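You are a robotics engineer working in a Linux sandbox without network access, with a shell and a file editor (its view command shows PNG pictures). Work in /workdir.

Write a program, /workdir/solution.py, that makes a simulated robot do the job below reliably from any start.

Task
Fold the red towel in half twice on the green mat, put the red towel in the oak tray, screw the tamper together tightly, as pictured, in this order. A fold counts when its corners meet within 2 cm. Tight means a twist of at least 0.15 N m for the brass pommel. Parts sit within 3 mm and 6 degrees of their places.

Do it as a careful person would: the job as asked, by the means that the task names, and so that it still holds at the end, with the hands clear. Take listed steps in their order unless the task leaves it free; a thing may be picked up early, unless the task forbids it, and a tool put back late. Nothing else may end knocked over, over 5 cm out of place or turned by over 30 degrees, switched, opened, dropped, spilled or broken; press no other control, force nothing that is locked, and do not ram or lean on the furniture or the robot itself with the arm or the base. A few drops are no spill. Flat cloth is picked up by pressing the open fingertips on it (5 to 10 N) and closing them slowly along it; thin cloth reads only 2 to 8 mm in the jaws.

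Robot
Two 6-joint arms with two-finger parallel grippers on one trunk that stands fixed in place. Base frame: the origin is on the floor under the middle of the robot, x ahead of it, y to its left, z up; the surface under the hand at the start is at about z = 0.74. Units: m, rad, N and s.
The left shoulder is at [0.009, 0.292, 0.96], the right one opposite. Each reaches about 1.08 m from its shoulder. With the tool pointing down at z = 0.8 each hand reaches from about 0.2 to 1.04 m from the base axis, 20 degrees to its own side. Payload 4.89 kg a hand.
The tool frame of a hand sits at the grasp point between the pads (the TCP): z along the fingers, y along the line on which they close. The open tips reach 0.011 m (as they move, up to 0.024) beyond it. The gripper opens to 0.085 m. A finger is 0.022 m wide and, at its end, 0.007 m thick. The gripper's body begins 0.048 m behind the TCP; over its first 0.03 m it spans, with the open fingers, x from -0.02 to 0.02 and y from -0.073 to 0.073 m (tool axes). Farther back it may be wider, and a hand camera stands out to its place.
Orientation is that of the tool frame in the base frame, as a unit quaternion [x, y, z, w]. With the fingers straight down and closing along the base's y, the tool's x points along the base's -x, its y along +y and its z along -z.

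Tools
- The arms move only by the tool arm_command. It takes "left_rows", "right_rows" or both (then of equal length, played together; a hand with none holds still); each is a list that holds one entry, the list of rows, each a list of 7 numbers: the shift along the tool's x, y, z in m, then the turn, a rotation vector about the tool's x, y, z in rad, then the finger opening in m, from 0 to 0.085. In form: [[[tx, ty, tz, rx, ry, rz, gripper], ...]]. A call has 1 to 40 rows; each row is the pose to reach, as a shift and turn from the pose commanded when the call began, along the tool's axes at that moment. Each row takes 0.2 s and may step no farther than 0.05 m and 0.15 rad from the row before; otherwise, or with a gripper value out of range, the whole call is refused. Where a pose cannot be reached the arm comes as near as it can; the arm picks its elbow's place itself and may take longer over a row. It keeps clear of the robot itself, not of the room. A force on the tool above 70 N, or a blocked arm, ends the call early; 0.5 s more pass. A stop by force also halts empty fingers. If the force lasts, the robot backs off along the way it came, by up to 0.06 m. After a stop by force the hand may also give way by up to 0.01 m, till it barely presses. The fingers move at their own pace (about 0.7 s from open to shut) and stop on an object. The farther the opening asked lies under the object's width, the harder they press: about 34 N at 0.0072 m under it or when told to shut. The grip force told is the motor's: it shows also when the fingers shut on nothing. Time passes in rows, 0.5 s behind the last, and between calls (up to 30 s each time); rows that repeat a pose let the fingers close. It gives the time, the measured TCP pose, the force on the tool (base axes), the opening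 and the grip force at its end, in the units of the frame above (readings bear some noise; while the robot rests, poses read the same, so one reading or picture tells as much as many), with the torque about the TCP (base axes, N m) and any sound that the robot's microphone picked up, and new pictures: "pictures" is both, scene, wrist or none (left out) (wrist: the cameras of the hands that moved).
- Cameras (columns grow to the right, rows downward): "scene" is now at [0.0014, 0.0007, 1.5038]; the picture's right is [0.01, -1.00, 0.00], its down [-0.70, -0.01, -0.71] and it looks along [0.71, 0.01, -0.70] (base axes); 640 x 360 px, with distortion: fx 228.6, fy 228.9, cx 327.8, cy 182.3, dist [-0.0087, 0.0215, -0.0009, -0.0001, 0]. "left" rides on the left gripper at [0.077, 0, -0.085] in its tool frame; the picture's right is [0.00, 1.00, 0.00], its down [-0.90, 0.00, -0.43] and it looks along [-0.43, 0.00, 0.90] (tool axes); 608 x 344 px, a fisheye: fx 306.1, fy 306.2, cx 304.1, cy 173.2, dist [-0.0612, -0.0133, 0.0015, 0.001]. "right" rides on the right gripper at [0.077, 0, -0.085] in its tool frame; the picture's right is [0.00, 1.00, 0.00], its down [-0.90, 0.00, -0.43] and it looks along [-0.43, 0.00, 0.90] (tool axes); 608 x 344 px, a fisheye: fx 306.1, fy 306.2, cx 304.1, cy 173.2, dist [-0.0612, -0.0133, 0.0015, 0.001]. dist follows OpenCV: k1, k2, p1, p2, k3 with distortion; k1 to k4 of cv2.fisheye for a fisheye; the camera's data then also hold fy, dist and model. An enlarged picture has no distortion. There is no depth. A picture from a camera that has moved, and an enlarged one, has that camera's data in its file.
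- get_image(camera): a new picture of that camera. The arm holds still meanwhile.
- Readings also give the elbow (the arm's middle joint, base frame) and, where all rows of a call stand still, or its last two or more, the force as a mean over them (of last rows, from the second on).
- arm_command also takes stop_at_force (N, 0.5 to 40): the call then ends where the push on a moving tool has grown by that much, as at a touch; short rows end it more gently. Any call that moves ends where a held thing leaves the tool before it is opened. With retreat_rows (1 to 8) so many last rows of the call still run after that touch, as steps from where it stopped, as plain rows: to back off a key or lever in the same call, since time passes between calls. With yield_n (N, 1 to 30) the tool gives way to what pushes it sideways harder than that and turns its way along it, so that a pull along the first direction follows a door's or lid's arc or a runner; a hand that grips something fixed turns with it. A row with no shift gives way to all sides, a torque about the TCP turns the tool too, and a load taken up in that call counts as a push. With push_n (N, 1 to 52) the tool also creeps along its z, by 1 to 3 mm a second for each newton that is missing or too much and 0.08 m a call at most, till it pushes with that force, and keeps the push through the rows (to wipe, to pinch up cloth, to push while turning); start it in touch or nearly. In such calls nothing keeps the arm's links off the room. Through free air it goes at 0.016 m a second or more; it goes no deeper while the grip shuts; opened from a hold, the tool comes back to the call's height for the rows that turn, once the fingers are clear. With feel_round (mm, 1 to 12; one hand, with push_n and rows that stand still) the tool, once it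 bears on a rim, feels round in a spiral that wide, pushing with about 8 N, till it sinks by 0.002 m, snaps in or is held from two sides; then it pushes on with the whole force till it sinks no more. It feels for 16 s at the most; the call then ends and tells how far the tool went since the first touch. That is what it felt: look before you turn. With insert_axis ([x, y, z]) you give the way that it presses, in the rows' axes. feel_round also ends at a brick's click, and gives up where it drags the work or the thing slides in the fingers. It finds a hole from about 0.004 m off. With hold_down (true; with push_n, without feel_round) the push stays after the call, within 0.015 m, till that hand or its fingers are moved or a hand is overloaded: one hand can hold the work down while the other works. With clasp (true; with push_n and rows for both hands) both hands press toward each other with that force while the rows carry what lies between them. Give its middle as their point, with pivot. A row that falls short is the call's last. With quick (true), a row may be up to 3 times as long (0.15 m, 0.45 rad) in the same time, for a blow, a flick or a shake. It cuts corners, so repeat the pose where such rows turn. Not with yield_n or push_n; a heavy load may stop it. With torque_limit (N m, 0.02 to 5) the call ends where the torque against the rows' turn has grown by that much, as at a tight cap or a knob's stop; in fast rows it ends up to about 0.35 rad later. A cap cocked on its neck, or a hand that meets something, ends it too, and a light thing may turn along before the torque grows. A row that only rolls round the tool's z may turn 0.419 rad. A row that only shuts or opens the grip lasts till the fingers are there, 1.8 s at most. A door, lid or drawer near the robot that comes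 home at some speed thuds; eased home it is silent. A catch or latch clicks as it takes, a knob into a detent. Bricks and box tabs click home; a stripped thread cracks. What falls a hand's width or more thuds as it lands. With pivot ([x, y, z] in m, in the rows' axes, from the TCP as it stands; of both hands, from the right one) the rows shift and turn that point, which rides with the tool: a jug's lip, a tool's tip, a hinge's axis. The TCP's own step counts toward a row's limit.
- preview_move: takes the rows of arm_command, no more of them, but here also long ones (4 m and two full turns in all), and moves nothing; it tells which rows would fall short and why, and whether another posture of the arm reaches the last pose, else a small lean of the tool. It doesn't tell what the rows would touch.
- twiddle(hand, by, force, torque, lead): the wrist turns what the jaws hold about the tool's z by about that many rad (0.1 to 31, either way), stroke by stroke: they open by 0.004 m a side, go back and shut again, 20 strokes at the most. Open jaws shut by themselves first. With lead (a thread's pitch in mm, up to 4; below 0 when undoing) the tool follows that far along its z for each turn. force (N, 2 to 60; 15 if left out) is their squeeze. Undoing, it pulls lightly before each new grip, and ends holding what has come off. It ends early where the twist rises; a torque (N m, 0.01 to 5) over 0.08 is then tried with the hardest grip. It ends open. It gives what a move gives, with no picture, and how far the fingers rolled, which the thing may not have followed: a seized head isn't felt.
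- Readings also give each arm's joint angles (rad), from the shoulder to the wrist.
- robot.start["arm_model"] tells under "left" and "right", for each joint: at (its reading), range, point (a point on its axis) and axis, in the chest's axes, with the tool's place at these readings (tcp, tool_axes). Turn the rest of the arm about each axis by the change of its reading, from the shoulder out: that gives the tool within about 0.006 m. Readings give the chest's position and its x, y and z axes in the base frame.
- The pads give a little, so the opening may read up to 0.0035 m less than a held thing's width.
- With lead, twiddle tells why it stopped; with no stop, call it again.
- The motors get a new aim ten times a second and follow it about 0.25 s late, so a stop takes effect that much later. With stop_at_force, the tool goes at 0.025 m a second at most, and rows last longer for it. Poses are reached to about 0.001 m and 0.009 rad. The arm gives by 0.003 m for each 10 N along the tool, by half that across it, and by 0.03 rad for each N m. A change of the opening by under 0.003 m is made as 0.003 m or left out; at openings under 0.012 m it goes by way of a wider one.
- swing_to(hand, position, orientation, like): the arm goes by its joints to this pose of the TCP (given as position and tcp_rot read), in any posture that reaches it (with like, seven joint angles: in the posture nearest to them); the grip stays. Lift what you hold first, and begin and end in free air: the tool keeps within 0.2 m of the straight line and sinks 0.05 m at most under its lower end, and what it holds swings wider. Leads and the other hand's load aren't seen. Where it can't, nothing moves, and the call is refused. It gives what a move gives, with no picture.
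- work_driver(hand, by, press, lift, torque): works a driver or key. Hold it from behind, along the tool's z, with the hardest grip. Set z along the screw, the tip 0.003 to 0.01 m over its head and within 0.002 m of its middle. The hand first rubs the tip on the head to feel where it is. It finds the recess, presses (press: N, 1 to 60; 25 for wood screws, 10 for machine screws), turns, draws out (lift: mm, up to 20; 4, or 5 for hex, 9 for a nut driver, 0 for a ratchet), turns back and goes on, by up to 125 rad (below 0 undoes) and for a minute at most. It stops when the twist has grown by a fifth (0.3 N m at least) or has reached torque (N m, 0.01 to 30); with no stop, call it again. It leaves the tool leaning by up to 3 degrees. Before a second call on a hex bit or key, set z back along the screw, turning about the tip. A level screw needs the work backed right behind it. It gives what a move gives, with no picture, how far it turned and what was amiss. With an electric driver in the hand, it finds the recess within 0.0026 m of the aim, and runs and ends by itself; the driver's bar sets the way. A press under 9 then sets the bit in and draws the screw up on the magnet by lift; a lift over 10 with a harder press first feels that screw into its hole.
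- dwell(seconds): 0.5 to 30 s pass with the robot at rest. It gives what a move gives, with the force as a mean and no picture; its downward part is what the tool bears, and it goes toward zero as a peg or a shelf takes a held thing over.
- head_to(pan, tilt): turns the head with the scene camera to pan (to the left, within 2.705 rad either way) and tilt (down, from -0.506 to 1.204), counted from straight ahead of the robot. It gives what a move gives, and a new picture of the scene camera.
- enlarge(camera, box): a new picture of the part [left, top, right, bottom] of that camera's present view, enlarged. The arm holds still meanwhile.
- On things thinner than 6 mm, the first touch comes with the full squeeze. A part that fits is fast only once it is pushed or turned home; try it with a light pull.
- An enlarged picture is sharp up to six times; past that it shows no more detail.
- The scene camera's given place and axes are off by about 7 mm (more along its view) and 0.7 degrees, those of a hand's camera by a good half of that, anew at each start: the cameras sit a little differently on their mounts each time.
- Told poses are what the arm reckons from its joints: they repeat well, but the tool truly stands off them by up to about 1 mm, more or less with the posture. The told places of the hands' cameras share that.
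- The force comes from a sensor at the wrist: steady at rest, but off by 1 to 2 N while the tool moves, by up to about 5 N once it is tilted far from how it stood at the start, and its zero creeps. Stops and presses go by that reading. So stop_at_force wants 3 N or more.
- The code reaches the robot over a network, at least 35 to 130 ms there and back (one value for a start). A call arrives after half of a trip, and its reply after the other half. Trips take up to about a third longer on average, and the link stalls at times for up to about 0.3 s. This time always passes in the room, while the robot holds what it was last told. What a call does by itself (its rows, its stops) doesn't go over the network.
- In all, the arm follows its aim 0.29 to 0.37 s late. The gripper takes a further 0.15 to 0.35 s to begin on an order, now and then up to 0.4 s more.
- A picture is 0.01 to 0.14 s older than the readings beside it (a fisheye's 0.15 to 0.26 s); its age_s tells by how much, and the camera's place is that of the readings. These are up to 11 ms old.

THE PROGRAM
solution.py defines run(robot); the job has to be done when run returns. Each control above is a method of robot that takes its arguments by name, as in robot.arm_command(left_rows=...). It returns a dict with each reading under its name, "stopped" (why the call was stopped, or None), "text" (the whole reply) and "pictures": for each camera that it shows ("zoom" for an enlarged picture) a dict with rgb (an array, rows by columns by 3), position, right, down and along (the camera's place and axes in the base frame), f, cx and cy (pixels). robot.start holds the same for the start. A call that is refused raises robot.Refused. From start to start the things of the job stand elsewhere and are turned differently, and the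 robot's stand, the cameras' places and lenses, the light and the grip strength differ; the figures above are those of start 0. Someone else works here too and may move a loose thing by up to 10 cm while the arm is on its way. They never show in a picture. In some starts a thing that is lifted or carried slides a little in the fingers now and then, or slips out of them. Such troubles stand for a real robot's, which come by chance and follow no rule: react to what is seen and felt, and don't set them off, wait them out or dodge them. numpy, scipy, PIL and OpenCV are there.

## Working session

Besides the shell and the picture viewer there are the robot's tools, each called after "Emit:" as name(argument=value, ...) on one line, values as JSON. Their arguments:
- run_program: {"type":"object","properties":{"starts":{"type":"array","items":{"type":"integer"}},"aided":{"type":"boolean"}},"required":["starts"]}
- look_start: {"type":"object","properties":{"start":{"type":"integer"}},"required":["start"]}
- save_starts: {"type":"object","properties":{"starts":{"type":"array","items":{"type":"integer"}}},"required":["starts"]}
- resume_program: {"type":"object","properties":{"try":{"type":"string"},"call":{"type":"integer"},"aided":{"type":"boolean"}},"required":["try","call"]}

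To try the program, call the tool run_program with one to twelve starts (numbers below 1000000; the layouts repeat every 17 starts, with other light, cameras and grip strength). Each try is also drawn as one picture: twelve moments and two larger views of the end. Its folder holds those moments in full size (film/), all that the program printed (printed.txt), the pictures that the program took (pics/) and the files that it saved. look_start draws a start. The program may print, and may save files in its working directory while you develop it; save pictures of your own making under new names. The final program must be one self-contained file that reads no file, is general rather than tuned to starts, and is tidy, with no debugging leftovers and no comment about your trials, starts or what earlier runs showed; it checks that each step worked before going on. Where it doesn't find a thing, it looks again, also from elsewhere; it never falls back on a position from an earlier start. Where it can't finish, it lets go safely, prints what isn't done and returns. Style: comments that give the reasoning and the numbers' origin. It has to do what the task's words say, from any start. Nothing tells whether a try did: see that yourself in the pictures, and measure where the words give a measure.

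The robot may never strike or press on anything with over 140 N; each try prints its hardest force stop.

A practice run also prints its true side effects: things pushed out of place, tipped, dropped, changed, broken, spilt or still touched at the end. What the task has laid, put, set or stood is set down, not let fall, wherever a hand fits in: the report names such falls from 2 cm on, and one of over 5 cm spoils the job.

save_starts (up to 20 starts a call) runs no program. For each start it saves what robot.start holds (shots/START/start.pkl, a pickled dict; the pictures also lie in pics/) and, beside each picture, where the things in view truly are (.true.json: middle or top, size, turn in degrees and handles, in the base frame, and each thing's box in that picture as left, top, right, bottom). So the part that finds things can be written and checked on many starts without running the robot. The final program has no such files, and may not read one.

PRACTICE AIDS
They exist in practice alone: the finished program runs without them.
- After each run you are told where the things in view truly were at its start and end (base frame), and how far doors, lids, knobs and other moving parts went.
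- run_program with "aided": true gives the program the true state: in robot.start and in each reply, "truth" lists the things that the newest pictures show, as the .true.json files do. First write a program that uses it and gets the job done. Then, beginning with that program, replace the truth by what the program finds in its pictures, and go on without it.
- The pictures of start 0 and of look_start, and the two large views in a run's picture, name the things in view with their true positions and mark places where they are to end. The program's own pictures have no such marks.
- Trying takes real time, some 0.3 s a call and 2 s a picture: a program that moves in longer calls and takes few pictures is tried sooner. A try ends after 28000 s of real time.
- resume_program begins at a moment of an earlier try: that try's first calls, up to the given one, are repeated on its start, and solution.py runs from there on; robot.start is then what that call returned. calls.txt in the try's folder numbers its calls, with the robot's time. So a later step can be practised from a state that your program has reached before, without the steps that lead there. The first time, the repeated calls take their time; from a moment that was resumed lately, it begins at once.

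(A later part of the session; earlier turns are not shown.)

```bash
cd /workdir/dev; cat f_cloth.py g_spread.py
```

```text
# ---------------------------------------------------------------------------- handling cloth

TIP = 0.024     # the shut fingertips lie this far beyond the TCP


def fingertips(arms, hand):
    return arms.pos[hand] + arms.rot[hand].apply([0, 0, TIP])


def span(arms):
    return np.linalg.norm(fingertips(arms, "left") - fingertips(arms, "right"))


def tip_pose(arms, hand, point, yaw, gap=None, lean=0.0):
    """The pose that puts the fingertips at this point."""
    rot = arms.leaning(hand, np.asarray(point) + TIP * UP, yaw, lean)
    return point - rot.apply([0, 0, TIP]), rot, gap


def finger_reach(gap):
    """How far the tips lie beyond the TCP: 0.011 m open, 0.024 m shut, on an arc in between."""
    return TIP - 0.013 * (gap / 0.085) ** 2.3


class Pinch:
    """How a hand takes an edge of cloth: one finger `depth` inside it and one just beyond it,
    closing along `inward`, with the camera turned toward `away` as far as that allows."""

    pins = 1    # the inner finger stays put while the jaws shut

    def __init__(self, cell, hand, tip, away, depth=0.034, least_nod=0.0):
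        self.hand, self.edge, self.depth, self.floor, self.cost = hand, tip.xy, depth, MAT, np.inf
        self.inward, self.yaw, self.nod = tip.inward, 0.0, 0.0
        self.shift = np.zeros(2)        # where to go after a miss
        choices = []
        for skew, flip, nod in itertools.product(np.arange(-1.2, 1.21, 0.2), (0, np.pi), np.arange(least_nod, 0.7, 0.07)):
            yaw = -SIDE[hand] * 0.8 + wrap(heading(tip.inward) + np.pi / 2 + skew + flip + SIDE[hand] * 0.8)
            clear_of_cards = cell.mat.local(tip.xy - 0.12 * bearing(yaw))[0] < cell.mat.half[0] + 0.025
            if abs(yaw + SIDE[hand] * 0.8) < 2.5 and clear_of_cards:
                choices.append((2 * abs(skew) + 2 * nod + 0.3 * (1 + bearing(yaw) @ away) ** 2, yaw, nod, skew))
        for cost, self.yaw, self.nod, skew in sorted(choices):
            self.inward = bearing(heading(tip.inward) + skew)
            if all(cell.arms.model[hand].reaches(*self.pose(lift)[:2], bend) for lift, bend in ((0, 0.3), (0.09, 0.15))):
                self.cost = cost
                break

    def over(self, xy, lift, gap, rot):
        """A nodding finger, 0.022 m wide, touches with one edge; that edge goes to the spot."""
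        return at(xy, self.floor + 0.002 + lift) - rot.apply([min(0.009, 0.05 * self.nod), 0, finger_reach(gap)]), rot, gap

    def pose(self, lift=0.0):
        gap = self.depth + 0.008
        return self.over(self.edge + self.inward * (self.depth - gap / 2), lift, gap, down(self.yaw, self.nod))


class Ridge(Pinch):
    """Both fingers on the cloth, shutting evenly on a ridge that rises at the tip."""

    pins = 0

    def pose(self, lift=0.0):
        return self.over(self.edge, lift, self.depth, down(self.yaw, self.nod))


def is_clear(mat, xy, leeway=0.0):
    """Whether a finger fits beside this point: parts may touch the mat's right rim, the tray stands 19 mm
    from its left one, and the cards 40 mm behind it."""
    local = mat.local(xy)
    return (local > [-0.012, 0.012] - mat.half - leeway).all() and (local < mat.half - [0.008, 0.004] + leeway).all()


def holds(arms, hand, least=0.0006):
    """One layer reads 1.5 mm in the jaws, a hem that is barely caught 1 mm, empty jaws under 0.4 mm."""
    return arms.gap[hand] == 0 and arms.width(hand) > least


def touch_down(arms, pose, pinches):
    """Brings the fingertips onto the cloth, gently enough to feel a part or the tray's rim in their way."""
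    arms.follow({p.hand: pose(p, 0.032) for p in pinches}, settle=1)
    if arms.follow({p.hand: pose(p, 0.002) for p in pinches}, step=0.005, settle=1, stop_at_force=8)["stopped"]:
        LOG('  touched', [arms.pos[p.hand][2] - pose(p, 0)[0][2] for p in pinches])
        if max(arms.pos[p.hand][2] - pose(p, 0)[0][2] for p in pinches) > 0.016:
            raise Mishap("a finger met something beside the towel")


def gather(arms, pinches):
    """Presses the open tips on with 7 N and shuts them slowly. The hand moves along as they shut, so
    that the inner finger pins the cloth and the outer one gathers the edge against it."""
    touch_down(arms, lambda p, lift: p.pose(lift), pinches)
    paths = {}
    for p in pinches:
        gap = arms.gap[p.hand]
        steps = np.linspace(gap, 0.014, 5)[1:]
        asked = np.r_[[gap] * 4, steps, 0, 0, 0]
        reached = np.r_[[gap] * 5, steps, 0.007, 0.003]     # the fingers lag by a row
        paths[p.hand] = [(arms.pos[p.hand] + at(p.pins * p.inward * (gap - r) / 2, 0), arms.rot[p.hand], g)
                         for g, r in zip(asked, reached)]
    arms.play(paths, push_n=7)
    arms.follow({p.hand: (arms.pos[p.hand] + 0.015 * UP, None, 0) for p in pinches}, settle=1)
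    TW(arms, 'pinched')


def catch(arms, pinches, least=0.00135):
    """Tells whether all these hands got hold. A miss, or a hem barely caught, is tried again a little deeper."""
    empty = list(pinches)
    for _ in range(4):
        gather(arms, empty)
        empty = [p for p in empty if not holds(arms, p.hand, least)]
        if not empty:
            break
        for p in empty:
            p.depth, p.edge = p.depth + 0.004, p.edge + p.shift
    return not empty


def hover(cell, pinches):
    """Brings the hands over their spots and looks again from there, since the towel may have been moved."""
    if not all(np.isfinite(p.cost) for p in pinches):
        raise Mishap("the towel lies out of reach")
    reply = cell.arms.arrive({p.hand: p.pose(0.09) for p in pinches}, settle=2, pictures="wrist")
    return [Top(cell.view(p.hand, reply["pictures"].get(p.hand)), cell.mat) for p in pinches]


def carry(arms, *waypoints, **options):
    """Moves hands that hold cloth, and checks that they still do."""
    reply = arms.follow(*waypoints, **options)
    if not all(holds(arms, h) for h in waypoints[0]):
        TW(arms, 'SLIP')
        raise Mishap("the towel slipped out of the fingers")
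    if reply["stopped"] and "stop_at_force" not in options:
        TW(arms, 'STOPPED')
        raise Mishap("a hand was stopped while it carried the towel")
    return reply


def let_go(arms, hands):
    arms.follow({h: (None, None, 0.025) for h in hands}, settle=1)
    arms.follow({h: (arms.pos[h] + 0.07 * UP, None, None) for h in hands})


def iron(arms, pinches, reach=0.07):
    """Lays curled corners flat: the inner finger pins the cloth `reach` from the corner, and the outer one
    sweeps out to it as the jaws open. That one is tilted 3 mm clear, so as not to drag the towel."""
    def pose(p, gap, lift):
        tilt = Rot.from_rotvec(0.003 / (gap + 0.007) * np.array([-p.inward[1], p.inward[0], 0]))
        return p.over(p.edge + p.inward * (reach - gap / 2), 0.001 + lift, gap, tilt * down(p.yaw, p.nod))

    asked = np.r_[[0.013] * 4, np.linspace(0.02, reach - 0.009, 7), [reach - 0.009] * 3]
    reached = np.r_[asked[0], asked[:-1]]
    try:
        arms.arrive({p.hand: pose(p, asked[0], 0.05) for p in pinches})
    except Mishap:      # out of reach: the next look tells whether it mattered
        return
    touch_down(arms, lambda p, lift: pose(p, asked[0], lift), pinches)
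    arms.play({p.hand: [(*pose(p, r, 0.002)[:2], g) for g, r in zip(asked, reached)] for p in pinches}, push_n=5)
    arms.follow(*[{p.hand: (arms.pos[p.hand] + lift, None, reach - 0.005) for p in pinches}       # well up, in case cloth clings
                  for lift in ([0, 0, 0.05], [-0.04, 0, 0.15])])
    TW(arms, 'ironed')


# ---------------------------------------------------------------------------- spreading the towel
#
# Cloth that hangs from two points and is drawn onto the table lands with its own corners trailing.
# From such a corner a hem leads to the next hold, and a towel held by a long hem lands flat.

# How blunt a corner may be. A far one curls up, and shows all its curl. A near one curls down, so the mat
# hides most of it until the towel is lifted.
BLUNT = {FAR: 0.011, NEAR: 0.009}


def hanging_length(cell, hands):
    """How far the towel hangs below the fingertips, by the head's picture. It is dark from that side,
    so it is told from the oak and the floor by red and blue together."""
    tips = [fingertips(cell.arms, h) for h in hands]
    reach, drop = 0.06 + np.linalg.norm(tips[0] - tips[-1]) / 2, np.arange(0, 0.43, 0.003)
    points = np.mean(tips, 0) + np.arange(-reach, reach, 0.003)[:, None] * at(cell.mat.axes[1], 0) - drop[:, None, None] * UP
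    view = cell.head_view()
    red, blue = tints(view.sample(points), view.rgb)
    cloth = largest(morph(morph((red > 0.55) & (red + 2 * blue > 0.35), cv2.MORPH_CLOSE, 4), cv2.MORPH_OPEN, 1))
    SAVE('sheet', np.hstack([view.sample(points), view.sample(points) * cloth[..., None]]))
    return drop[cloth.any(1)].max() if cloth.sum() > 300 else 0.3


def lay_from_two(cell, pinches):
    """Lifts the towel by two points, draws it taut, and drags it over the table's front edge onto the mat.
    The jaws reach 2 cm below a hem, and that strip would flop over. With the fingers leaning toward
    each other, as the corners' diagonals do, the hem itself is what is taut."""
    arms, mat = cell.arms, cell.mat
    left, right = (fingertips(arms, h)[:2] for h in HANDS)
    middle, half, angle = (left + right) / 2, span(arms) / 2, wrap(heading(left - right) - mat.yaw - np.pi / 2)

    def hands(along, height, lean, turned=1.0):
        """In the end side by side, with the cameras outward."""
        centre, way = middle + turned * (mat.point(along, 0.01) - middle), bearing(mat.yaw + np.pi / 2 + (1 - turned) * angle)
        poses = {}
        for p in pinches:
            side = SIDE[p.hand]
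            point, yaw = at(centre + side * half * way, MAT + height), p.yaw + turned * (mat.yaw - side * np.pi / 2 - p.yaw)
            rot = Rot.from_rotvec(side * lean * at(-mat.axes[0], 0)) * tip_pose(arms, p.hand, point, yaw)[1]
            poses[p.hand] = point - rot.apply([0, 0, TIP]), rot, None
        return poses

    path = [hands(-0.06, *pose) for pose in ((0.12, 0, 0.1), (0.24, 0, 0.4), (0.32, 0.4, 0.7), (0.36, 0.9))]
    if not arms.free(*path):
        raise Mishap("the arms would meet in lifting the towel")
    carry(arms, *path, settle=1)
    TW(arms, 'lifted')
    half = 0.215
    carry(arms, hands(-0.06, 0.36, 0.9), step=0.005, stop_at_force=3)
    half, length = min(span(arms) / 2 - 0.001, 0.167), hanging_length(cell, HANDS)
    TW(arms, 'taut'); LOG('  span', span(arms), 'length', length)
    front, end = cell.front, np.clip(length - mat.half[0], 0.08, 0.1)
    extra = max(length - 0.26, 0)       # what is longer than the mat is deep is piled up at the held end
    path = [(front - 0.13, min(length + 0.05, 0.36), 0.9), (front - 0.13, 0.05, 0.9),      # creased flaps get below the edge,
            (front - 0.04, 0.05, 0.9), (front - 0.02, 0.11, 0.9),                          # which then combs them out
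            (end - 0.11 + extra, 0.11 + extra, 0.9), (end - 0.07 + 0.7 * extra, 0.07 + 1.5 * extra, 0.4), (end - 0.03, 0.025, 0), (end, 0.008, 0)]
    carry(arms, *[hands(*pose) for pose in path], step=0.04)
    TW(arms, 'laid')
    let_go(arms, HANDS)


def lay_from_one(cell, hand):
    """Lays the towel across the mat from one hand, so that its lowest corner trails."""
    arms, mat, side, other = cell.arms, cell.mat, SIDE[hand], OTHER[hand]

    def over(across, height):
        return {hand: tip_pose(arms, hand, at(mat.point(-0.02, side * across), MAT + height), -side * 0.8)}

    LOG('  one hand', hand)
    raised = {h: at(arms.pos[h], max(arms.pos[h][2], MAT + 0.25)) for h in HANDS}
    ahead = at(max(-0.06 - mat.local(fingertips(arms, hand))[0], 0) * mat.axes[0], 0)       # first of all, over the table
    arms.follow(*[{h: (raised[h] + k * ahead, None, 0.04 * (h == other)) for h in HANDS} for k in (0, 1)])
    arms.arrive({other: arms.pose(other, at(mat.point(-0.06, -side * 0.44), MAT + 0.3), side * 0.8)})
    carry(arms, over(-0.03, 0.4), over(-0.13, 0.44), step=0.035, settle=3)
    length = hanging_length(cell, [hand])
    TW(arms, 'hangs'); LOG('  length', length)
    end = min(length - 0.13, 0.17)
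    carry(arms, over(-0.13, min(length + 0.02, 0.44)), over(end, max(length - 0.3, 0) + 0.04), over(end, 0.015), step=0.035)
    let_go(arms, [hand])


def merit(top, a, b):
    """What two tips are worth as holds: best are corners at the ends of a long hem. Stripes along the
    line between them show a hem that no other layer covers; lifting a covered one twists the towel."""
    apart = np.linalg.norm(a.xy - b.xy)
    hem = top.hem_between(a.xy, b.xy) ** 2 * np.interp(apart, [0.24, 0.29, 0.34], [0, 0.7, 1])
    return a.corner + b.corner + 3 * min(apart / LONG, 1) + 4 * hem


def choose_pair(cell, top, tips, chance):
    """The best two tips that the hands can take side by side; one behind the other, the arms would meet.
    chance() keeps a choice that leads nowhere from being repeated."""
    pairs = [(a, b) for a, b in itertools.permutations(tips, 2) if np.linalg.norm(a.xy - b.xy) > 0.16 and unit(a.xy - b.xy)[1] > 0.5]
    for a, b in sorted(pairs, key=lambda pair: chance() - merit(top, *pair))[:6]:
        pinches = [Pinch(cell, h, tip, SIDE[h] * unit(a.xy - b.xy)) for h, tip in zip(HANDS, (a, b))]
        if all(np.isfinite(p.cost) for p in pinches) and cell.arms.way(*[{p.hand: p.pose(lift) for p in pinches} for lift in (0.09, 0)]):
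            LOG('  pair', a.xy, b.xy, a.corner, b.corner, 'hem', top.hem_between(a.xy, b.xy), 'cost', sum(p.cost for p in pinches), [float(round(p.yaw, 2)) for p in pinches])
            return pinches
    return None


def fetch(cell):
    """Takes the towel where it lies widest, on the mat or beside it, and lays it across the mat."""
    arms, mat = cell.arms, cell.mat
    for across in (0, 0.25, -0.2):
        top = look_down(cell, across=across)
        room = ndimage.distance_transform_edt(top.mask).clip(0, 30) * (mat.local(top.plan.xy)[..., 0] > cell.front + 0.012)
        if top.shows_towel and not top.mask[:, [0, -1]].any():
            break
    else:
        raise Trouble("the red towel is not to be seen on the table")
    if mat.local(top.outline)[:, 1].max() > mat.half[1]:
        room *= np.abs(find_tray(cell).depth(top.plan.xy) - 0.003) > 0.028      # no finger on the tray's rim
    spot = top.plan.xy.reshape(-1, 2)[(room + 20 * mat.depth(top.plan.xy)).argmax()]
    hand = "left" if mat.local(spot)[1] > -0.05 else "right"
    ridge = Ridge(cell, hand, Tip(spot, mat.axes[1]), -mat.axes[0], 0.036)
    arms.arrive({OTHER[hand]: arms.pose(OTHER[hand], at(mat.point(-0.06, -SIDE[hand] * 0.36), MAT + 0.3))})
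    arms.arrive({hand: ridge.pose(0.07)})
    arms.go(hand, *ridge.pose(), step=0.005, stop_at_force=6)
    ridge.floor += arms.pos[hand][2] - ridge.pose()[0][2]
    if not catch(arms, [ridge]):
        raise Mishap("the towel was not caught")
    lay_from_one(cell, hand)
    return -SIDE[hand] * mat.axes[1]


def open_out(cell, top, trailing, chance):
    """One round of spreading. `trailing` is the side on which the last round left a corner; returns the next."""
    arms, mat = cell.arms, cell.mat
    tips = [tip for tip in top.tips() if is_clear(mat, tip.xy)] if top.shows_towel else []
    for tip in tips if trailing is not None else ():
        tip.corner += 0.5 * ((top.outline - tip.xy) @ trailing < 0.03).all()
    pinches = choose_pair(cell, top, tips, chance)
    MARK(top, tips, pinches or [])
    if not pinches:
        return fetch(cell)
    for p, seen in zip(pinches, hover(cell, pinches)):
        LOG('  refine', p.hand, p.edge, seen.edge_near(p.edge), 'yaw', p.yaw, 'nod', p.nod)
        edge = seen.edge_near(p.edge)
        if edge is None:
            raise Mishap("the towel is not where it was")
        p.edge = edge if is_clear(mat, edge, 0.008) else p.edge
    if not catch(arms, pinches):
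        raise Mishap("the towel was not caught")
    lay_from_two(cell, pinches)
    return -mat.axes[0]


def lies_open(sheet):
    """Flat but for curled corners, and lengthwise on the mat."""
    mat = sheet.top.mat
    return (sheet.top.share > 0.93 and sheet.measures(SHORT, LONG, 0.025) and max(sheet.blunt.values()) < 0.03
            and abs(sheet.box.yaw - mat.yaw) < 0.3 and mat.depth(list(sheet.corners.values())).min() > -0.02)


def smooth(cell, sheet):
    """The far hem was held last: it may have flopped over toward the robot, about 3 cm wide, and its corners
    curl up. Near corners mostly curl down, which sweeping does not mend, so only too blunt ones are tried."""
    def sweep(tips, reach=0.07):
        pinches = [Pinch(cell, h, tip, SIDE[h] * axes[1]) for h, tip in tips.items() if is_clear(cell.mat, tip.xy)]
        if not pinches or not all(np.isfinite(p.cost) for p in pinches):
            return sheet
        iron(cell.arms, pinches, reach)
        return Sheet(look_down(cell))

    axes = sheet.box.axes
    if sheet.top.share > 0.85 and sheet.measures(SHORT - 0.03, LONG, 0.014):
        LOG('  unflop')
        sheet = sweep({h: Tip(sheet.corners[FAR, h] + np.array([0.022, -0.035 * SIDE[h]]) @ axes, -axes[0]) for h in HANDS}, 0.085)
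    elif sheet.top.share > 0.85 and sheet.measures(SHORT - 0.005, LONG - 0.035, 0.02):      # a short hem has flopped over
        LOG('  unflop side')
        for end in (FAR, NEAR):
            sheet = sweep({h: Tip(sheet.corners[end, h] + np.array([-0.04 * end, 0.022 * SIDE[h]]) @ axes, -SIDE[h] * axes[1]) for h in HANDS}, 0.085)
    for end, allowed in ((FAR, 0), (NEAR, BLUNT[NEAR])):
        if lies_open(sheet):
            sheet = sweep({h: sheet.tip(end, h) for h in HANDS if sheet.blunt[end, h] >= allowed})
    return sheet


def spread(cell, random, setbacks):
    """After a setback the towel is laid anew even if it lies open, and by other holds, lest the same happen again."""
    trailing, leeway, best, stalled = None, 0.0, 0.0, 0
    for _ in range(25):
        top = look_down(cell)
        if top.shows_towel and not setbacks:
            sheet = smooth(cell, Sheet(top))
            top = sheet.top
            if lies_open(sheet):
                if all(blunt < BLUNT[end] + leeway for (end, _), blunt in sheet.blunt.items()):
                    return sheet
                leeway += 0.0007        # a corner may be creased for good
        if cell.arms.reply['clock'] > CAP: raise Trouble('cap')
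        stalled = 0 if top.share > min(best + 0.03, 0.85) else stalled + 1
        best = max(best, top.share) if stalled else top.share
        trailing = open_out(cell, top, trailing, lambda: random.uniform(0, min(0.3 + 0.5 * (stalled + setbacks), 2.5)))
        setbacks = 0
    raise Mishap("the towel does not lie open yet")
```

```bash
cd /workdir/dev; cat h_fold.py z_run.py; cat ../build.sh; cat x_common.txt; echo ----; cat t_lib.txt; echo ----; cat exp17.txt
```

```text
# ---------------------------------------------------------------------------- folding
#
# A pinch from above takes one layer only. So the first fold ends with the short hems standing out
# over the table's edge, where a hand can take all layers by their faces.

OVERHANG = np.array([0.024, 0.02])     # left and right: enough for a bite, too little to hang down
ADVANCE = 0.006     # how far the lower fingertip goes in over the table


def on_lower_tip(point, rot, gap):
    """The pose that puts the tip of the lower finger, on its inner face, at this point."""
    return point - rot.apply([0, -np.sign(rot.apply([0, 1, 0])[2]) * gap / 2, finger_reach(gap)]), rot, gap


def pitched(yaw, pitch, roll):
    """Fingers pointing toward `yaw` and `pitch` below level. At a roll of +-90 degrees they are one above
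    the other, with the camera to their right or left."""
    return Rot.from_rotvec(yaw * UP) * Rot.from_rotvec([0, pitch - np.pi / 2, 0]) * down(roll)


def flattest(arms, poses):
    """The least pitch at which the wrists can take these poses."""
    for pitch in np.arange(0.45, 1.0, 0.05):
        if all(arms.model[h].reaches(*pose[:2]) for both in poses(pitch) for h, pose in both.items()):
            break
    return pitch


def hem_ridges(cell, sheet):
    """The left hand at the middle of the far hem, the right at the near one. Where the far hand has to
    lean toward the robot to reach, the near one leans too, to make room for it."""
    axes = sheet.box.axes
    far, near = (Tip((sheet.corners[end, "left"] + sheet.corners[end, "right"]) / 2 - end * 0.01 * axes[0], axes[1]) for end in (FAR, NEAR))
    left = Ridge(cell, "left", far, -axes[0], 0.04)
    for nod in max(left.nod - 0.07, 0) + np.arange(0, 0.25, 0.07):
        right = Ridge(cell, "right", near, -axes[0], 0.04, nod)
        if cell.arms.way(*[{p.hand: p.pose(lift) for p in (left, right)} for lift in (0.09, 0)]):
            break
    left.shift, right.shift = -0.005 * axes[0], 0.005 * axes[0]
    return [left, right]


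def hem_places(cell, across):
    """Where the towel's near hem lies, as the mat's `along`, at these places. The head sees the hem and the
    mat's front rim in one picture, so its own error drops out."""
    mat = cell.mat
    along, columns = np.arange(-0.04, 0.09, 0.001) - mat.half[0], np.linspace(*across, 40)
    points = np.concatenate([mat.point(along[:, None], columns), np.full((len(along), 40, 1), MAT)], -1)
    u, v = cell.head_view().pixels(points).mean((0, 1)).astype(int).tolist()
    rgb = cell.head_view([u - 48, v - 27, u + 48, v + 27]).sample(points)
    SAVE('hem', cv2.resize(rgb, (240, 130)))
    gaps = is_green(rgb).sum(0) * 0.001
    return stats.siegelslopes(gaps, columns)[0] * (across - np.mean(across)) + np.median(gaps) - mat.half[0]


def fold_hanging(cell, sheet):
    """Lifts the towel by the middles of its long hems, so that its halves hang together, turns it to face
    the robot, and draws it onto the mat. Then lays it again with the short hems just over the table's edge."""
    arms, mat, ridges = cell.arms, cell.mat, hem_ridges(cell, sheet)
    LOG('  ridges', [(float(round(p.yaw, 2)), float(round(p.nod, 2))) for p in ridges])
    if any(seen.edge_near(p.edge) is None for p, seen in zip(ridges, hover(cell, ridges))) or not catch(arms, ridges, 0.0009):
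        raise Mishap("the towel's hems were not caught")
    half, (along, across) = span(arms) / 2, mat.local((fingertips(arms, "left") + fingertips(arms, "right")) / 2)

    def hands(along, height, across=0.02, turned=1.0):
        angle = sheet.box.yaw + turned * (mat.yaw + np.pi / 2 - sheet.box.yaw)
        return {p.hand: tip_pose(arms, p.hand, at(mat.point(own, across) + SIDE[p.hand] * half * bearing(angle), MAT + height),
                                 p.yaw + angle - sheet.box.yaw) for p, own in zip(ridges, np.broadcast_to(along, 2))}

    def drape(end):
        carry(arms, hands(before, 0.2), hands(before, 0.1), hands(cell.front + 0.04, 0.045), hands(end - 0.03, 0.02), hands(end, 0.008),
              step=0.025, settle=1)

    before, end = cell.front - 0.04, 0.01 + LONG / 2 - mat.half[0]
    path = [{h: (arms.pos[h] + at(-0.01 * mat.axes[0], 0.08), None, None) for h in HANDS},
            {h: (arms.pos[h] + at(-0.06 * mat.axes[0], 0.2), None, None) for h in HANDS},
            hands(-0.12, 0.22, across, 0.33), hands(-0.14, 0.22, turned=0.67), hands(-0.14, 0.22)]
    LOG('  free', arms.free(*path))
    carry(arms, *path, step=0.03)
    half += 0.012
    carry(arms, hands(-0.14, 0.22), step=0.004, stop_at_force=3)
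    half = span(arms) / 2 - 0.001
    TW(arms, 'taut')
    drape(end)
    TW(arms, 'on mat')
    lengths = np.clip(end - hem_places(cell, 0.02 + np.array([half, -half])), 0.13, 0.19)
    LOG('  lengths', lengths)
    carry(arms, hands(-0.01, 0.1), hands(cell.front + 0.05, 0.19), step=0.03)
    drape(cell.front - OVERHANG + lengths)
    TW(arms, 'laid')
    let_go(arms, HANDS)


def jaws_at_edge(cell, across, back, height, pitch, roll, gap=0.0):
    """The pose with the lower fingertip `back` before the table's edge, pointing at it."""
    mat = cell.mat
    return on_lower_tip(at(mat.point(cell.front - back, across), MAT + height), pitched(mat.yaw, pitch, roll), gap)


def clamp(cell, hand, across, roll):
    """Takes the overhanging hems by their faces: the lower finger goes in beneath them, rises along
    the table's edge to scoop up what droops, and slides in under them before the upper one shuts."""
    arms = cell.arms

    def jaws(back, height, pitch, gap):
        return {hand: jaws_at_edge(cell, across, back, height, pitch, roll, gap)}

    low = flattest(arms, lambda pitch: [jaws(0.05, -0.03, pitch, 0.05), jaws(-ADVANCE, 0.007, pitch, 0)])
    LOG('  pitch', low)
    arms.arrive(jaws(0.06, 0.05, low + 0.2, 0.05))
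    arms.follow(jaws(0.05, -0.03, low, 0.05), jaws(0.003, -0.03, low, 0.05), jaws(0.003, -0.004, low, 0.05), step=0.025)
    arms.follow(jaws(0.003, 0.007, low, 0.05), jaws(-ADVANCE, 0.007, low, 0.05), step=0.006)
    arms.follow(jaws(-ADVANCE, 0.007, low, 0), step=0.007, settle=5)
    TW(arms, 'clamped')
    return low


def fold_over(cell, strip):
    """Turns the right half over onto the left one. The right hand has the two corners by their faces, the left
    one the end of the first crease. They stay low, so that the cloth rolls over without a kink."""
    arms, mat, axes, bite = cell.arms, cell.mat, strip.box.axes, VAR['bite']
    start, end = (mat.local(strip.corners[NEAR, h])[1] - SIDE[h] * bite for h in ("right", "left"))
    # A strip that is wedge-shaped, or whose stripes slant, swings round as it rolls over; the gains are measured.
    slant = np.clip(np.angle(strip.top.weave.sum() * np.exp(-4j * strip.box.yaw)) / 4, -0.006, 0.016)
    end -= 0.003 + 0.9 * (strip.depths[0] - strip.depths[1]) - 0.3 * slant
    short = 0.005 - 0.25 * slant
    LOG('  slant', slant, 'dd', strip.depths[0] - strip.depths[1], 'endoff', 0.003 + 0.9 * (strip.depths[0] - strip.depths[1]) - 0.3 * slant, 'short', short)
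    pitch = clamp(cell, "right", start, -np.pi / 2)
    far = Pinch(cell, "left", Tip(strip.corners[FAR, "right"] - 0.012 * axes[0], axes[1]), axes[0], 0.034)
    LOG('  far', far.yaw, far.nod)
    arms.arrive({"left": far.pose(0.06)})
    if not catch(arms, [far]):
        raise Mishap("the far corner was not caught")
    held, upright = fingertips(arms, "left")[:2], arms.rot["left"]
    goal = strip.corners[FAR, "left"] - 0.012 * axes[0] - (far.depth - 0.007) * axes[1]

    def hands(k, height, turned, back=0.0, gap=0.0):
        lean = Rot.from_rotvec(-0.7 * k * at(axes[0], 0)) * Rot.from_rotvec(k * twist * UP) * upright
        spot = at(held + k * (goal - held) + back * axes[1], MAT + height + 0.4 * back)
        return {"right": jaws_at_edge(cell, start + k * (end - start), back - ADVANCE + short * k, height, pitch, (0.98 * turned - 0.5) * np.pi, gap),
                "left": on_lower_tip(spot, lean, gap)}

    for twist in np.arange(0, 0.6, 0.05):       # the left wrist is near the end of its roll
        if arms.model["left"].reaches(*hands(1, 0.08, 1, 0.06)["left"][:2]):
            break
    LOG('  twist', twist)
    path = [hands(*p) for p in ((0, 0.02, 0.1), (0.1, 0.04, 0.45), (0.3, 0.05, 0.85), (0.6, 0.045, 1), (0.85, 0.035, 1), (1, 0.012, 1))]
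    LOG('  free', arms.free(*path))
    carry(arms, *path, step=0.025, settle=1)
    TW(arms, 'over')
    arms.follow(hands(1, 0.012, 1, 0, 0.022), step=0.005, settle=2)
    TW(arms, 'open')
    arms.follow(hands(1, 0.012, 1, 0.04, 0.022), step=0.01)
    arms.follow(hands(1, 0.08, 1, 0.06, 0.022))
    TW(arms, 'free')
    iron(arms, [Pinch(cell, "left", Tip(strip.corners[FAR, "left"] - 0.015 * axes[0], -axes[1]), -axes[0])])


def carry_to_tray(cell, packet, tray):
    """Takes all four hems by their faces, draws the folded towel wholly onto the mat, and from there lays
    it in the tray. Hanging from its hems it keeps its folds; it lands with its first crease at the far end.
    The hold lies nearer to the corners than to the second crease, since loose corners would flop under."""
    arms, mat = cell.arms, cell.mat
    across = mat.local(packet.corners[NEAR, "left"])[1] - VAR['inset']
    off = across - mat.local(packet.box.centre)[1]
    low = clamp(cell, "left", across, np.pi / 2)
    if not holds(arms, "left", 0.0033):     # four layers read 3.5 mm or more, and each makes 0.8 mm
        raise Mishap("not all four layers were caught")

    def hand(place, along, height, pitch, aside=-0.012, bank=0.0, gap=0):
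        """A bank lowers the side with the corners."""
        rot = Rot.from_rotvec(-bank * at(place.axes[0], 0)) * pitched(place.yaw, pitch, np.pi / 2)
        return {"left": on_lower_tip(at(place.point(along, off + aside), height + (TRAY_FLOOR if place is tray else MAT)), rot, gap)}

    def steps(tag, *path, **options):
        if not VAR.get('trace'):
            return carry(arms, *path, **options)
        for k, w in enumerate(path):
            reply = carry(arms, w, **options); TW(arms, tag + 'abcdefg'[k])
            if VAR['trace'] > 1: wzoom(cell, 'right', fingertips(arms, 'left') - 0.03 * UP, 70, tag)
        return reply

    def lay(place, *poses):
        """The hand first drifts to the left, which draws out the sagging side with the second crease. In the end it
        sweeps to the right with the corners on the ground, which draws out the lowest one if it hangs down.
        The pitch keeps the lower knuckle off the table and the tray's rim."""
        steps('lay', *[hand(place, *pose) for pose in ((0.08, 0.16, 1.1), (0.04, 0.1, 1.0), *poses)], step=0.02, settle=1)
        TW(arms, 'laid')
        arms.follow(hand(place, *poses[-1], gap=0.02), step=0.012, settle=2)
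        TW(arms, 'open')

    spot, landed = Rectangle(mat.point(-0.03, across - off), TRAY, mat.yaw), (-0.064, 0.014, 0.85, 0)
    steps('lift', *[{"left": jaws_at_edge(cell, across, back, height, pitch, np.pi / 2)} for back, height, pitch in (
        (-ADVANCE, 0.022, low), (-0.02, 0.06, low), (-0.07, 0.14, 0.8))], hand(spot, 0.02, 0.22, 1.1), hand(spot, 0.08, 0.21, 1.1), step=0.025, settle=1)
    TW(arms, 'hangs')
    lay(spot, (-0.022, 0.045, 0.9, -0.005), landed)
    arms.follow(hand(spot, *landed), step=0.007, settle=4)
    TW(arms, 'shut')
    reply = steps('lift', hand(spot, -0.04, 0.12, 1.0), hand(spot, 0.03, 0.23, 1.1), hand(tray, 0.08, 0.23, 1.1), step=0.025, settle=2, pictures="wrist")
    TW(arms, 'over tray')
    seen = fit_tray(cell.view("left", reply["pictures"]["left"]), tray.centre, 0.12)
    if seen and np.linalg.norm(seen.centre - tray.centre) > 0.012:      # somebody has moved it
        tray = seen
        carry(arms, hand(tray, 0.08, 0.23, 1.1), step=0.025, settle=2)
    lay(tray, *VAR['lay'])
    arms.follow(*[hand(tray, *pose, 0.02) for pose in VAR['out']], step=0.015)
    TW(arms, 'free')


def put_down(cell):
    """After a mishap: a hand that still holds the towel lays it on the mat, and the hands rise clear."""
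    arms = cell.arms
    holding = [h for h in HANDS if holds(arms, h)]
    if holding:
        with contextlib.suppress(Mishap):
            return lay_from_one(cell, holding[0])
    let_go(arms, HANDS)


def check_in_tray(cell):
    """Still a quarter of the open towel, and all of it within the tray's walls."""
    tray = find_tray(cell)
    top = Top(cell.view("left"), cell.mat, cell.mat.local(tray.centre)[1], tray)
    KEEP(cell, top); wzoom(cell, 'left', at(tray.centre, MAT), 100, 'w')
    packet = Sheet(top)
    if not packet.measures(LONG / 2, SHORT / 2, 0.022) or tray.depth(top.outline).min() < 0.002:
        raise Mishap("the towel does not lie folded in the tray")
    return packet, tray


def smooth_top_corner(cell, packet, tray):
    """The jaws may have turned up the top layer's corner. The finger needs 1 cm beside it."""
    tip = packet.tip(NEAR, "left")
    tip.xy = tip.xy + tip.inward * max(0.016 - tray.depth(tip.xy), 0) * np.sqrt(2)
    pinch = Pinch(cell, "left", tip, -packet.box.axes[0])
    pinch.floor = TRAY_FLOOR + 0.003
    LOG('  room', tray.depth(tip.xy), pinch.yaw, pinch.nod)
    if np.isfinite(pinch.cost):
        iron(cell.arms, [pinch])


def fold_towel(cell):
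    """Each stage is measured before the next; whatever went wrong, the towel is spread anew."""
    random = np.random.default_rng(0)
    for setbacks in range(12):
        try:
            fold_hanging(cell, spread(cell, random, setbacks))
            strip = Sheet(look_down(cell, -0.1))
            if not strip.measures(LONG / 2, SHORT, 0.015) or np.ptp(strip.depths) > 0.008:
                raise Mishap("the first fold is askew")
            fold_over(cell, strip)
            packet = Sheet(look_down(cell, -0.1)); wzoom(cell, 'left', at(packet.box.centre, MAT), 75, 'w')
            if not packet.measures(LONG / 2, SHORT / 2, 0.015) or max(packet.top_layer_off(), packet.blunt[NEAR, "left"]) > 0.018:
                raise Mishap("the second fold is askew")
            carry_to_tray(cell, packet, find_tray(cell))
            smooth_top_corner(cell, *check_in_tray(cell))
            check_in_tray(cell)
            TW(cell.arms, 'END')
            return
        except Mishap as mishap:
            print(f"{mishap}; trying again")
            LOG('MISHAP', mishap)
            put_down(cell)
    raise Trouble("too many attempts at the towel went wrong")


# ---------------------------------------------------------------------------- the job

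def let_go_safely(cell):
    """A hand that holds something goes straight down till it touches, at most to the table, before it opens."""
    arms = cell.arms
    for hand in HANDS:
        if holds(arms, hand):
            arms.go(hand, arms.pos[hand] - (fingertips(arms, hand)[2] - MAT - 0.005) * UP, step=0.005, stop_at_force=5)
        arms.go(hand, gap=min(arms.width(hand) + 0.025, 0.085), settle=2)
        arms.go(hand, at(arms.pos[hand], max(arms.pos[hand][2], MAT + 0.2)))


def run(robot):
    cell = Cell(robot)
    undone = ["the towel is not folded and in the tray", "the tamper is not screwed together"]
    try:
        cell.survey()
        fold_towel(cell)
        undone.pop(0)
        Tamper(cell).build()
        LOG('DONE', cell.arms.reply['clock'])
        print("Done: the towel lies folded in the tray, and the tamper is tight.")
    except (Trouble, robot.Refused) as trouble:
        LOG('TROUBLE', trouble)
        with contextlib.suppress(robot.Refused):
            let_go_safely(cell)
        print(f"Not finished, because {trouble}: {' and '.join(undone)}.")
#!/bin/bash
cd /workdir/dev; cat a_head.py dbg.py [b-y]_*.py ${1:-z_run.py} > ../solution.py; python3 -m py_compile ../solution.py
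import os
def claim():
    for i in range(1000):
        try:
            os.mkdir(f'/workdir/dev/claims/{i}'); return i
        except FileExistsError: pass
        except Exception as e:
            LOG('claim failed',e); return 0
def resumed(robot,run):
    cell=Cell(robot); cell.mat=Rectangle(run[0],[0.15,0.215],run[1]); cell.front=-0.176
    cell.mount={'left':np.array(run[2])/1000,'right':np.array(run[3][:6])/1000,'head':np.array(run[3][6:] or [0]*6)/1000}
    return cell
R7_3=([0.746,-0.096],-0.002,[-5.555, -2.473, 0.869, 0.195, 1.807, -1.929],[3.814, 2.517, -5.103, -3.939, -2.375, 1.584])
def zoom(cell,p,tag):
    c=View(cell.robot.get_image(camera='scene')['pictures']['scene']).pixels(p)
    SAVE(tag,cell.robot.enlarge(camera='scene',box=[int(c[0]-40),int(c[1]-25),int(c[0]+40),int(c[1]+25)])['pictures']['zoom']['rgb'])
def pat(cell,hand,xy,push=5):
    arms=cell.arms; p,R,_=tip_pose(arms,hand,at(xy,MAT+0.004),0)
    arms.follow({hand:(p+0.04*UP,R,0)},{hand:(p,R,0)},settle=1)
    arms.play({hand:[(p,R,0)]*4},push_n=push); TW(arms,'pat')
    arms.go(hand,p+0.04*UP,settle=3); TW(arms,'patted')
def from_log(robot,run):
    import re
    L=open(f'/workdir/runs/{run}/log.txt').read(); f=lambda key:[float(x) for x in re.findall(r'-?\d+\.?\d*(?:e-?\d+)?',re.search('^'+key+r' (.*?)( true.*)?$',L,re.M).group(1))]
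    m,k=f('mat'),f('mount')
    return resumed(robot,(m[:2],m[4],k[:6],k[6:]))
def wzoom(cell,hand,p,r,tag):
    c=cell.view(hand).pixels(p)
    SAVE(tag,cell.robot.enlarge(camera=hand,box=[int(max(0,c[0]-r*1.5)),int(max(0,c[1]-r)),int(min(607,c[0]+r*1.5)),int(min(343,c[1]+r))])['pictures']['zoom']['rgb'])
def side(cell,p,yaw,tag,hand='left',r=70):
    arms=cell.arms; rot=pitched(yaw,0.75,0); q=at(p-0.11*bearing(yaw),MAT+0.045)
    arms.follow({hand:(q+0.08*UP,rot,0.085)},{hand:(q,rot,0.085)},settle=2); wzoom(cell,hand,at(p,MAT),r,tag); arms.go(hand,q+0.1*UP)
----
TN={DISC:'tamping disc',COLLAR:'blue levelling collar',GRIP:'walnut tamper grip',POMMEL:'brass pommel'}
def ST(arms,tag,*parts):
    if not arms.reply.get('pictures'): arms.go('right',pictures='wrist')
    r=arms.reply; TRUE(r,'x'); P=np.array(r['right_position']); seen={t['name'] for t in r.get('truth',[])}
    LOG(f"[{r['clock']:.0f}s/{_time.time()-_T0:.0f}]",tag,np.round(P*1000).astype(int).tolist(),'w',round(arms.width('right')*1000,1),'Fz',round(arms.force('right')[2],1),'Tz',r['right_torque'][2],
        *[x for p in parts for t in [_TRUTH.get(TN[p])] if t for x in (p.name[-6:]+('' if TN[p] in seen else '(old)'),np.round((np.array(t['centre'])-P)*1000).astype(int).tolist(),int(t['yaw']),'tilt',t['tilt'])],'STOP '+str(r['stopped'])[:120] if r['stopped'] and 'as much as was asked' not in r['stopped'] else '')
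def dump(cell):
    arms=cell.arms; t=TRUE(arms.reply,'red towel'); p=np.array(t['centre']); tr=cell.mat.point(0,0.335)
    arms.arrive({'left':arms.pose('left',at(p,0.9),np.pi/2*-1,0.085),'right':arms.pose('right',at(cell.mat.point(-0.1,-0.3),1.0),0,0.085)},pictures='wrist')
    p=np.array(TRUE(arms.reply,'red towel')['centre'])
    arms.go('left',*arms.pose('left',at(p,0.9),-np.pi/2,0.085)); arms.go('left',*arms.pose('left',at(p,0.77),-np.pi/2,0.085)); arms.go('left',gap=0,settle=4)
    arms.follow({'left':arms.pose('left',at(p,1.0),-np.pi/2,0)},{'left':arms.pose('left',at(tr,1.0),0,0)},{'left':arms.pose('left',at(tr,0.82),0,0)})
    arms.go('left',gap=0.06,settle=3); arms.go('left',*arms.pose('left',at(tr-[0.05,0],1.0),0,0.085),settle=1,pictures='wrist')
    LOG('towel',TRUE(arms.reply,'red towel')['centre'])
_K=[0]
def RECORD(cell,views,tag):
    TRUE(cell.arms.reply,'x'); _K[0]+=1
    with open(f'v{_K[0]:03d}_{tag}.txt','w') as f: f.write(repr(dict(mat=[cell.mat.centre.tolist(),cell.mat.half.tolist(),float(cell.mat.yaw)],truth={p.name:_TRUTH.get(n) for p,n in TN.items()},leaflet=_TRUTH.get('leaflet'),
        views=[dict(position=v.origin.tolist(),right=v.axes[0].tolist(),down=v.axes[1].tolist(),along=v.axes[2].tolist(),f=float(v.focal[0]),fy=float(v.focal[1]),cx=float(v.centre[0]),cy=float(v.centre[1]),dist=v.dist.tolist(),model='fisheye') for v in views])))
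    for i,v in enumerate(views): cv2.imwrite(f'v{_K[0]:03d}_{tag}_{i}.png',v.rgb[...,::-1])
def SEEN(cell,views,tag,sights):
    if not sights: return
    p=sights[0].part; RECORD(cell,views,p.name[-4:].strip()+'_'+tag); t=_TRUTH.get(TN[p])
    LOG('  ',tag,p.name[-6:],*[('U' if s.upright else 'L' if s.lying else 'I')+f"{s.score:.2f} e{np.linalg.norm(s.point[:2]-t['centre'][:2])*1000 if t else -1:.0f}" for s in sights[:3]],'tilt',t and t['tilt'])
----
def run(robot):
    global CAP
    CAP=520
    cell=Cell(robot); TW(cell.arms,'start'); cell.survey()
    try: fold_towel(cell); LOG('DONE')
    except Trouble as t: LOG('TROUBLE',t)
```

```bash
cd /workdir/dev; cat p_parts.py
```

```text
# ---------------------------------------------------------------------------- seeing the tamper's parts

class Part:
    """A turned part. Its sizes, given in mm, were measured in close pictures and with the jaws.
    pieces: convex pieces from the foot up, each a list of (height, radius).
    bores: radius of the dark hole in its foot and in its top.
    hold: the height at which it is gripped.
    colour: a test on ln(R/G) and ln(B/G), less those of the white table."""

    def __init__(self, name, pieces, bores, hold, colour):
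        self.name, self.colour, self.hold = name, colour, hold / 1000
        self.pieces, self.bores = [np.array(p) / 1000 for p in pieces], np.array(bores) / 1000
        self.profile = np.vstack(self.pieces)
        self.height, self.radius = self.profile.max(0)
        self.width = 2 * np.interp(self.hold, *self.profile.T)

    def coloured(self, rgb, white):
        return self.colour(*(tint - own for tint, own in zip(chroma(rgb), white)))

    def axes(self):
        """The ways it can come to rest: upright, on its head, or lying on its longest side."""
        if len(self.pieces) > 1 or self.height < self.radius:
            return [UP]
        rise = np.diff(self.profile, axis=0)
        rise = heading(rise[rise[:, 0].argmax()])
        return [UP, -UP] + [at(bearing(a) * np.cos(rise), np.sin(rise)) for a in np.arange(0, 6.28, np.pi / 12)]


DISC = Part("tamping disc", [[(0, 24.5), (14.5, 24.5)], [(15, 9), (24, 9)], [(24, 4), (74, 4)]], (0, 0), 33,
            lambda red, blue: (abs(red) < 0.15) & (abs(blue - 0.02) < 0.22))
COLLAR = Part("blue collar", [[(0, 29), (9, 29), (10, 28)]], (10, 10), 5,
              lambda red, blue: (red < -0.14) & (blue > 0.04))
GRIP = Part("walnut grip", [[(0, 12.5), (23.5, 17), (34.5, 17), (36, 15)]], (4.5, 4.5), 29,
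            lambda red, blue: (red > 0.05) & (red < 0.8) & (blue > -0.6) & (blue < 0.15))
POMMEL = Part("brass pommel", [[(0, 16.5), (1, 17), (14, 17), (16.5, 12), (18, 3)]], (4.5, 0), 7,
              lambda red, blue: (blue < -0.3) & (red > -0.22 * blue) & (red < 0.6))     # redder than yellow paint


class Sight:
    """A part at rest on the level `floor`; `point` is where its axis passes between the jaws."""

    def __init__(self, part, xy, floor, axis=UP, score=0.0):
        self.part, self.floor, self.axis, self.score = part, floor, axis, score
        self.raised = floor - MAT if floor > MAT else 0.0
        heights, radii = part.profile.T
        lowest = ((heights - part.hold) * axis[2] - radii * np.hypot(*axis[:2])).min()
        self.point, self.upright, self.lying = at(xy, floor - lowest), axis[2] > 0.9, abs(axis[2]) < 0.5

    def drawing(self, origin, z, res):
        """The part as a camera at `origin` sees it against the level z, centred on `point`:
        1 and 2 for the sides and faces that it turns to the camera, 3 for its bore."""
        across = unit(np.cross(self.axis, [0.3, 1, 0]))
        turn = np.linspace(0, 2 * np.pi, 40)[:, None]
        circle = np.cos(turn) * across + np.sin(turn) * np.cross(self.axis, across)

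        def cells(rings):
            points = np.vstack([self.point + (h - self.part.hold) * self.axis + r * circle for h, r in rings])
            flat = origin + (points - origin) * (z - origin[2]) / (points[:, 2:] - origin[2])
            return (self.point - flat)[:, 1::-1] / res

        size = int(np.abs(cells(self.part.profile)).max() + 0.009 / res)
        image = np.zeros((2 * size + 1,) * 2, np.uint8)

        def fill(rings, label):
            cv2.fillConvexPoly(image, cv2.convexHull(((cells(rings) + size) * 16).astype(np.int32)), label, shift=4)

        along = (origin - self.point) @ self.axis + self.part.hold
        end = -1 if along > self.part.hold else 0
        for piece in self.part.pieces:
            fill(piece, 1)
            if not 0 < along < self.part.height and (self.part.bores[end] or len(self.part.pieces) > 1):
                fill([piece[end]], 2)
                if self.part.bores[end]:
                    fill([(piece[end, 0], self.part.bores[end])], 3)
        return image


def edge_field(channels, faint):
    """Each cell's edge as exp(2i * direction of its normal), fading where the slope is under `faint`.
    Shiny metal is now brighter, now darker than the table, so the sign is dropped."""
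    smooth = cv2.GaussianBlur(channels.astype(np.float32), (0, 0), 0.8)
    slope = np.atleast_3d(cv2.Sobel(smooth, cv2.CV_32F, 1, 0) + 1j * cv2.Sobel(smooth, cv2.CV_32F, 0, 1)) / 8
    return (slope ** 2).mean(-1) / ((np.abs(slope) ** 2).mean(-1) + faint ** 2)


class Patch:
    """What one picture shows round a place, redrawn from above, to be compared with drawings of a part."""

    def __init__(self, view, white, part, centre, half, res, raised):
        self.view, self.part = view, part
        self.plan = Plan(centre, np.asarray(half), TABLE + raised + min(part.hold, 0.02), res)
        rgb = view.sample(self.plan.points)
        logs = np.log(rgb.astype(np.float32) + 12)
        self.light, self.colour = logs.mean(-1), part.coloured(rgb, white).astype(np.float32)
        self.glare = np.maximum(self.colour, DISC.coloured(rgb, white))
        self.edges = edge_field(logs, 15 * res)

    def blobs(self):
        """High where a patch of the part's size has its colour, or its round outline, and the rest has not."""
        radius = self.part.radius / self.plan.res
        steps = np.arange(-int(1.7 * radius), int(1.7 * radius) + 1)
        offsets = steps + 1j * steps[:, None]
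        rho = np.abs(offsets) / radius

        def mean(image, zone, wave=1):
            return cv2.filter2D(np.ascontiguousarray(image), -1, (zone * wave / zone.sum()).astype(np.float32))

        inside = mean(self.colour, rho < 0.9)
        rim, wave = np.abs(rho - 1) < 0.1, np.exp(2j * np.angle(offsets))
        outline = mean(self.edges.real, rim, wave.real) + mean(self.edges.imag, rim, wave.imag)
        if self.part is DISC:
            return inside * outline
        return np.maximum(inside - mean(self.colour, (rho > 1.35) & (rho < 1.7)), outline * (self.part is GRIP))

    def likeness(self, sight, margin):
        """From 0 to about 1, for the part shifted by up to `margin` cells either way: the share of its
        edges that show, times how well its colour fills it, times whether its bore is dark."""
        labels = sight.drawing(self.view.origin, self.plan.z, self.plan.res)
        reach = len(labels) // 2 + margin

        def mean(image, weights, total=None):
            window = cv2.getRectSubPix(np.ascontiguousarray(image), (2 * reach + 1,) * 2, tuple(map(float, self.plan.to_cell(sight.point))))
            return cv2.matchTemplate(window, weights.astype(np.float32), cv2.TM_CCORR) / (total or weights.sum() + 1e-6)

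        drawn = edge_field(np.array([0, 1, 2, 1])[labels], 0.3)
        score = np.maximum(sum(mean(f(self.edges), f(drawn), np.abs(drawn).sum()) for f in (np.real, np.imag)), 0)
        body, band = labels > 0, int(0.003 / self.plan.res)
        if self.part is DISC:
            return score * mean(self.colour, labels == 2)
        around = morph(body, cv2.MORPH_DILATE, 2 * band) & ~morph(body, cv2.MORPH_DILATE, band)
        filled = mean(self.colour, body & (labels < 3))
        if self.part is GRIP and not sight.lying:      # seen from above, its varnished face mirrors the lamp
            filled += mean(self.glare - self.colour, labels == 2, (body & (labels < 3)).sum())
        score *= np.clip(0.4 + filled - mean(self.colour, around), 0, 1)
        if self.part is POMMEL:                        # brass beyond its outline belongs to something bigger
            score *= 1 - mean(self.colour, morph(body, cv2.MORPH_DILATE, band) & ~body)
        if self.part is not COLLAR and (labels == 3).sum() > 0.25 * np.pi * (0.0045 / self.plan.res) ** 2:
            score *= np.clip(0.5 + 1.2 * (mean(self.light, labels == 2) - mean(self.light, labels == 3)), 0.5, 1.15)
        return score


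def fit(patches, sight, axes, reach):
    """The likeliest resting pose within `reach` of this one."""
    res, part, xy = patches[0].plan.res, sight.part, sight.point[:2]
    margin, best = int(reach / res), Sight(part, xy, sight.floor)
    for axis in axes:
        score = np.mean([patch.likeness(Sight(part, xy, sight.floor, axis), margin) for patch in patches], 0)
        if score.max() > best.score:
            peak = np.array(np.unravel_index(score.argmax(), score.shape))
            best = Sight(part, xy - (peak - margin) * res, sight.floor, axis, score.max())
    return best


def in_sight(view, points):
    """Whether points lie well inside the picture and clear of the open fingers in its lower third."""
    col, row = np.moveaxis(view.pixels(points) - view.centre, -1, 0)
    return (np.abs(col) < 265) & (-150 < row) & (row < np.where(np.abs(col) < 75, 135, 35))


def sightings(cell, views, part, axes, raised=0.0):
    """Likely poses of the part on the mat and the table to its right. Each is judged in all the pictures
    that show it: a flat brass washer or a drawing on a card passes for a part from one side only."""
    mat, places, sights = cell.mat, [], []
    for view in views:
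        wide = Patch(view, cell.white, part, mat.point(0.12, -0.12), [0.31, 0.42], 0.002, raised)
        blobs = wide.blobs() * (mat.local(wide.plan.xy)[..., 0] > cell.front) * in_sight(view, wide.plan.points)
        for _ in range(6):
            xy = wide.plan.xy.reshape(-1, 2)[blobs.argmax()]
            blobs[np.linalg.norm(wide.plan.xy - xy, axis=-1) < 0.03] = 0
            if all(np.linalg.norm(xy - known) > 0.01 for known in places):
                places.append(xy)
    for xy in places:
        sight = Sight(part, xy, raised + (MAT if mat.depth(xy) > 0 else TABLE))
        patches = [Patch(view, cell.white, part, xy, [0.13 if part is DISC else 0.08] * 2, 0.001, raised)
                   for view in views if in_sight(view, at(xy, sight.floor + 0.01))]
        if patches:
            sights.append(fit(patches, sight, axes, 0.016))
    return sights
```

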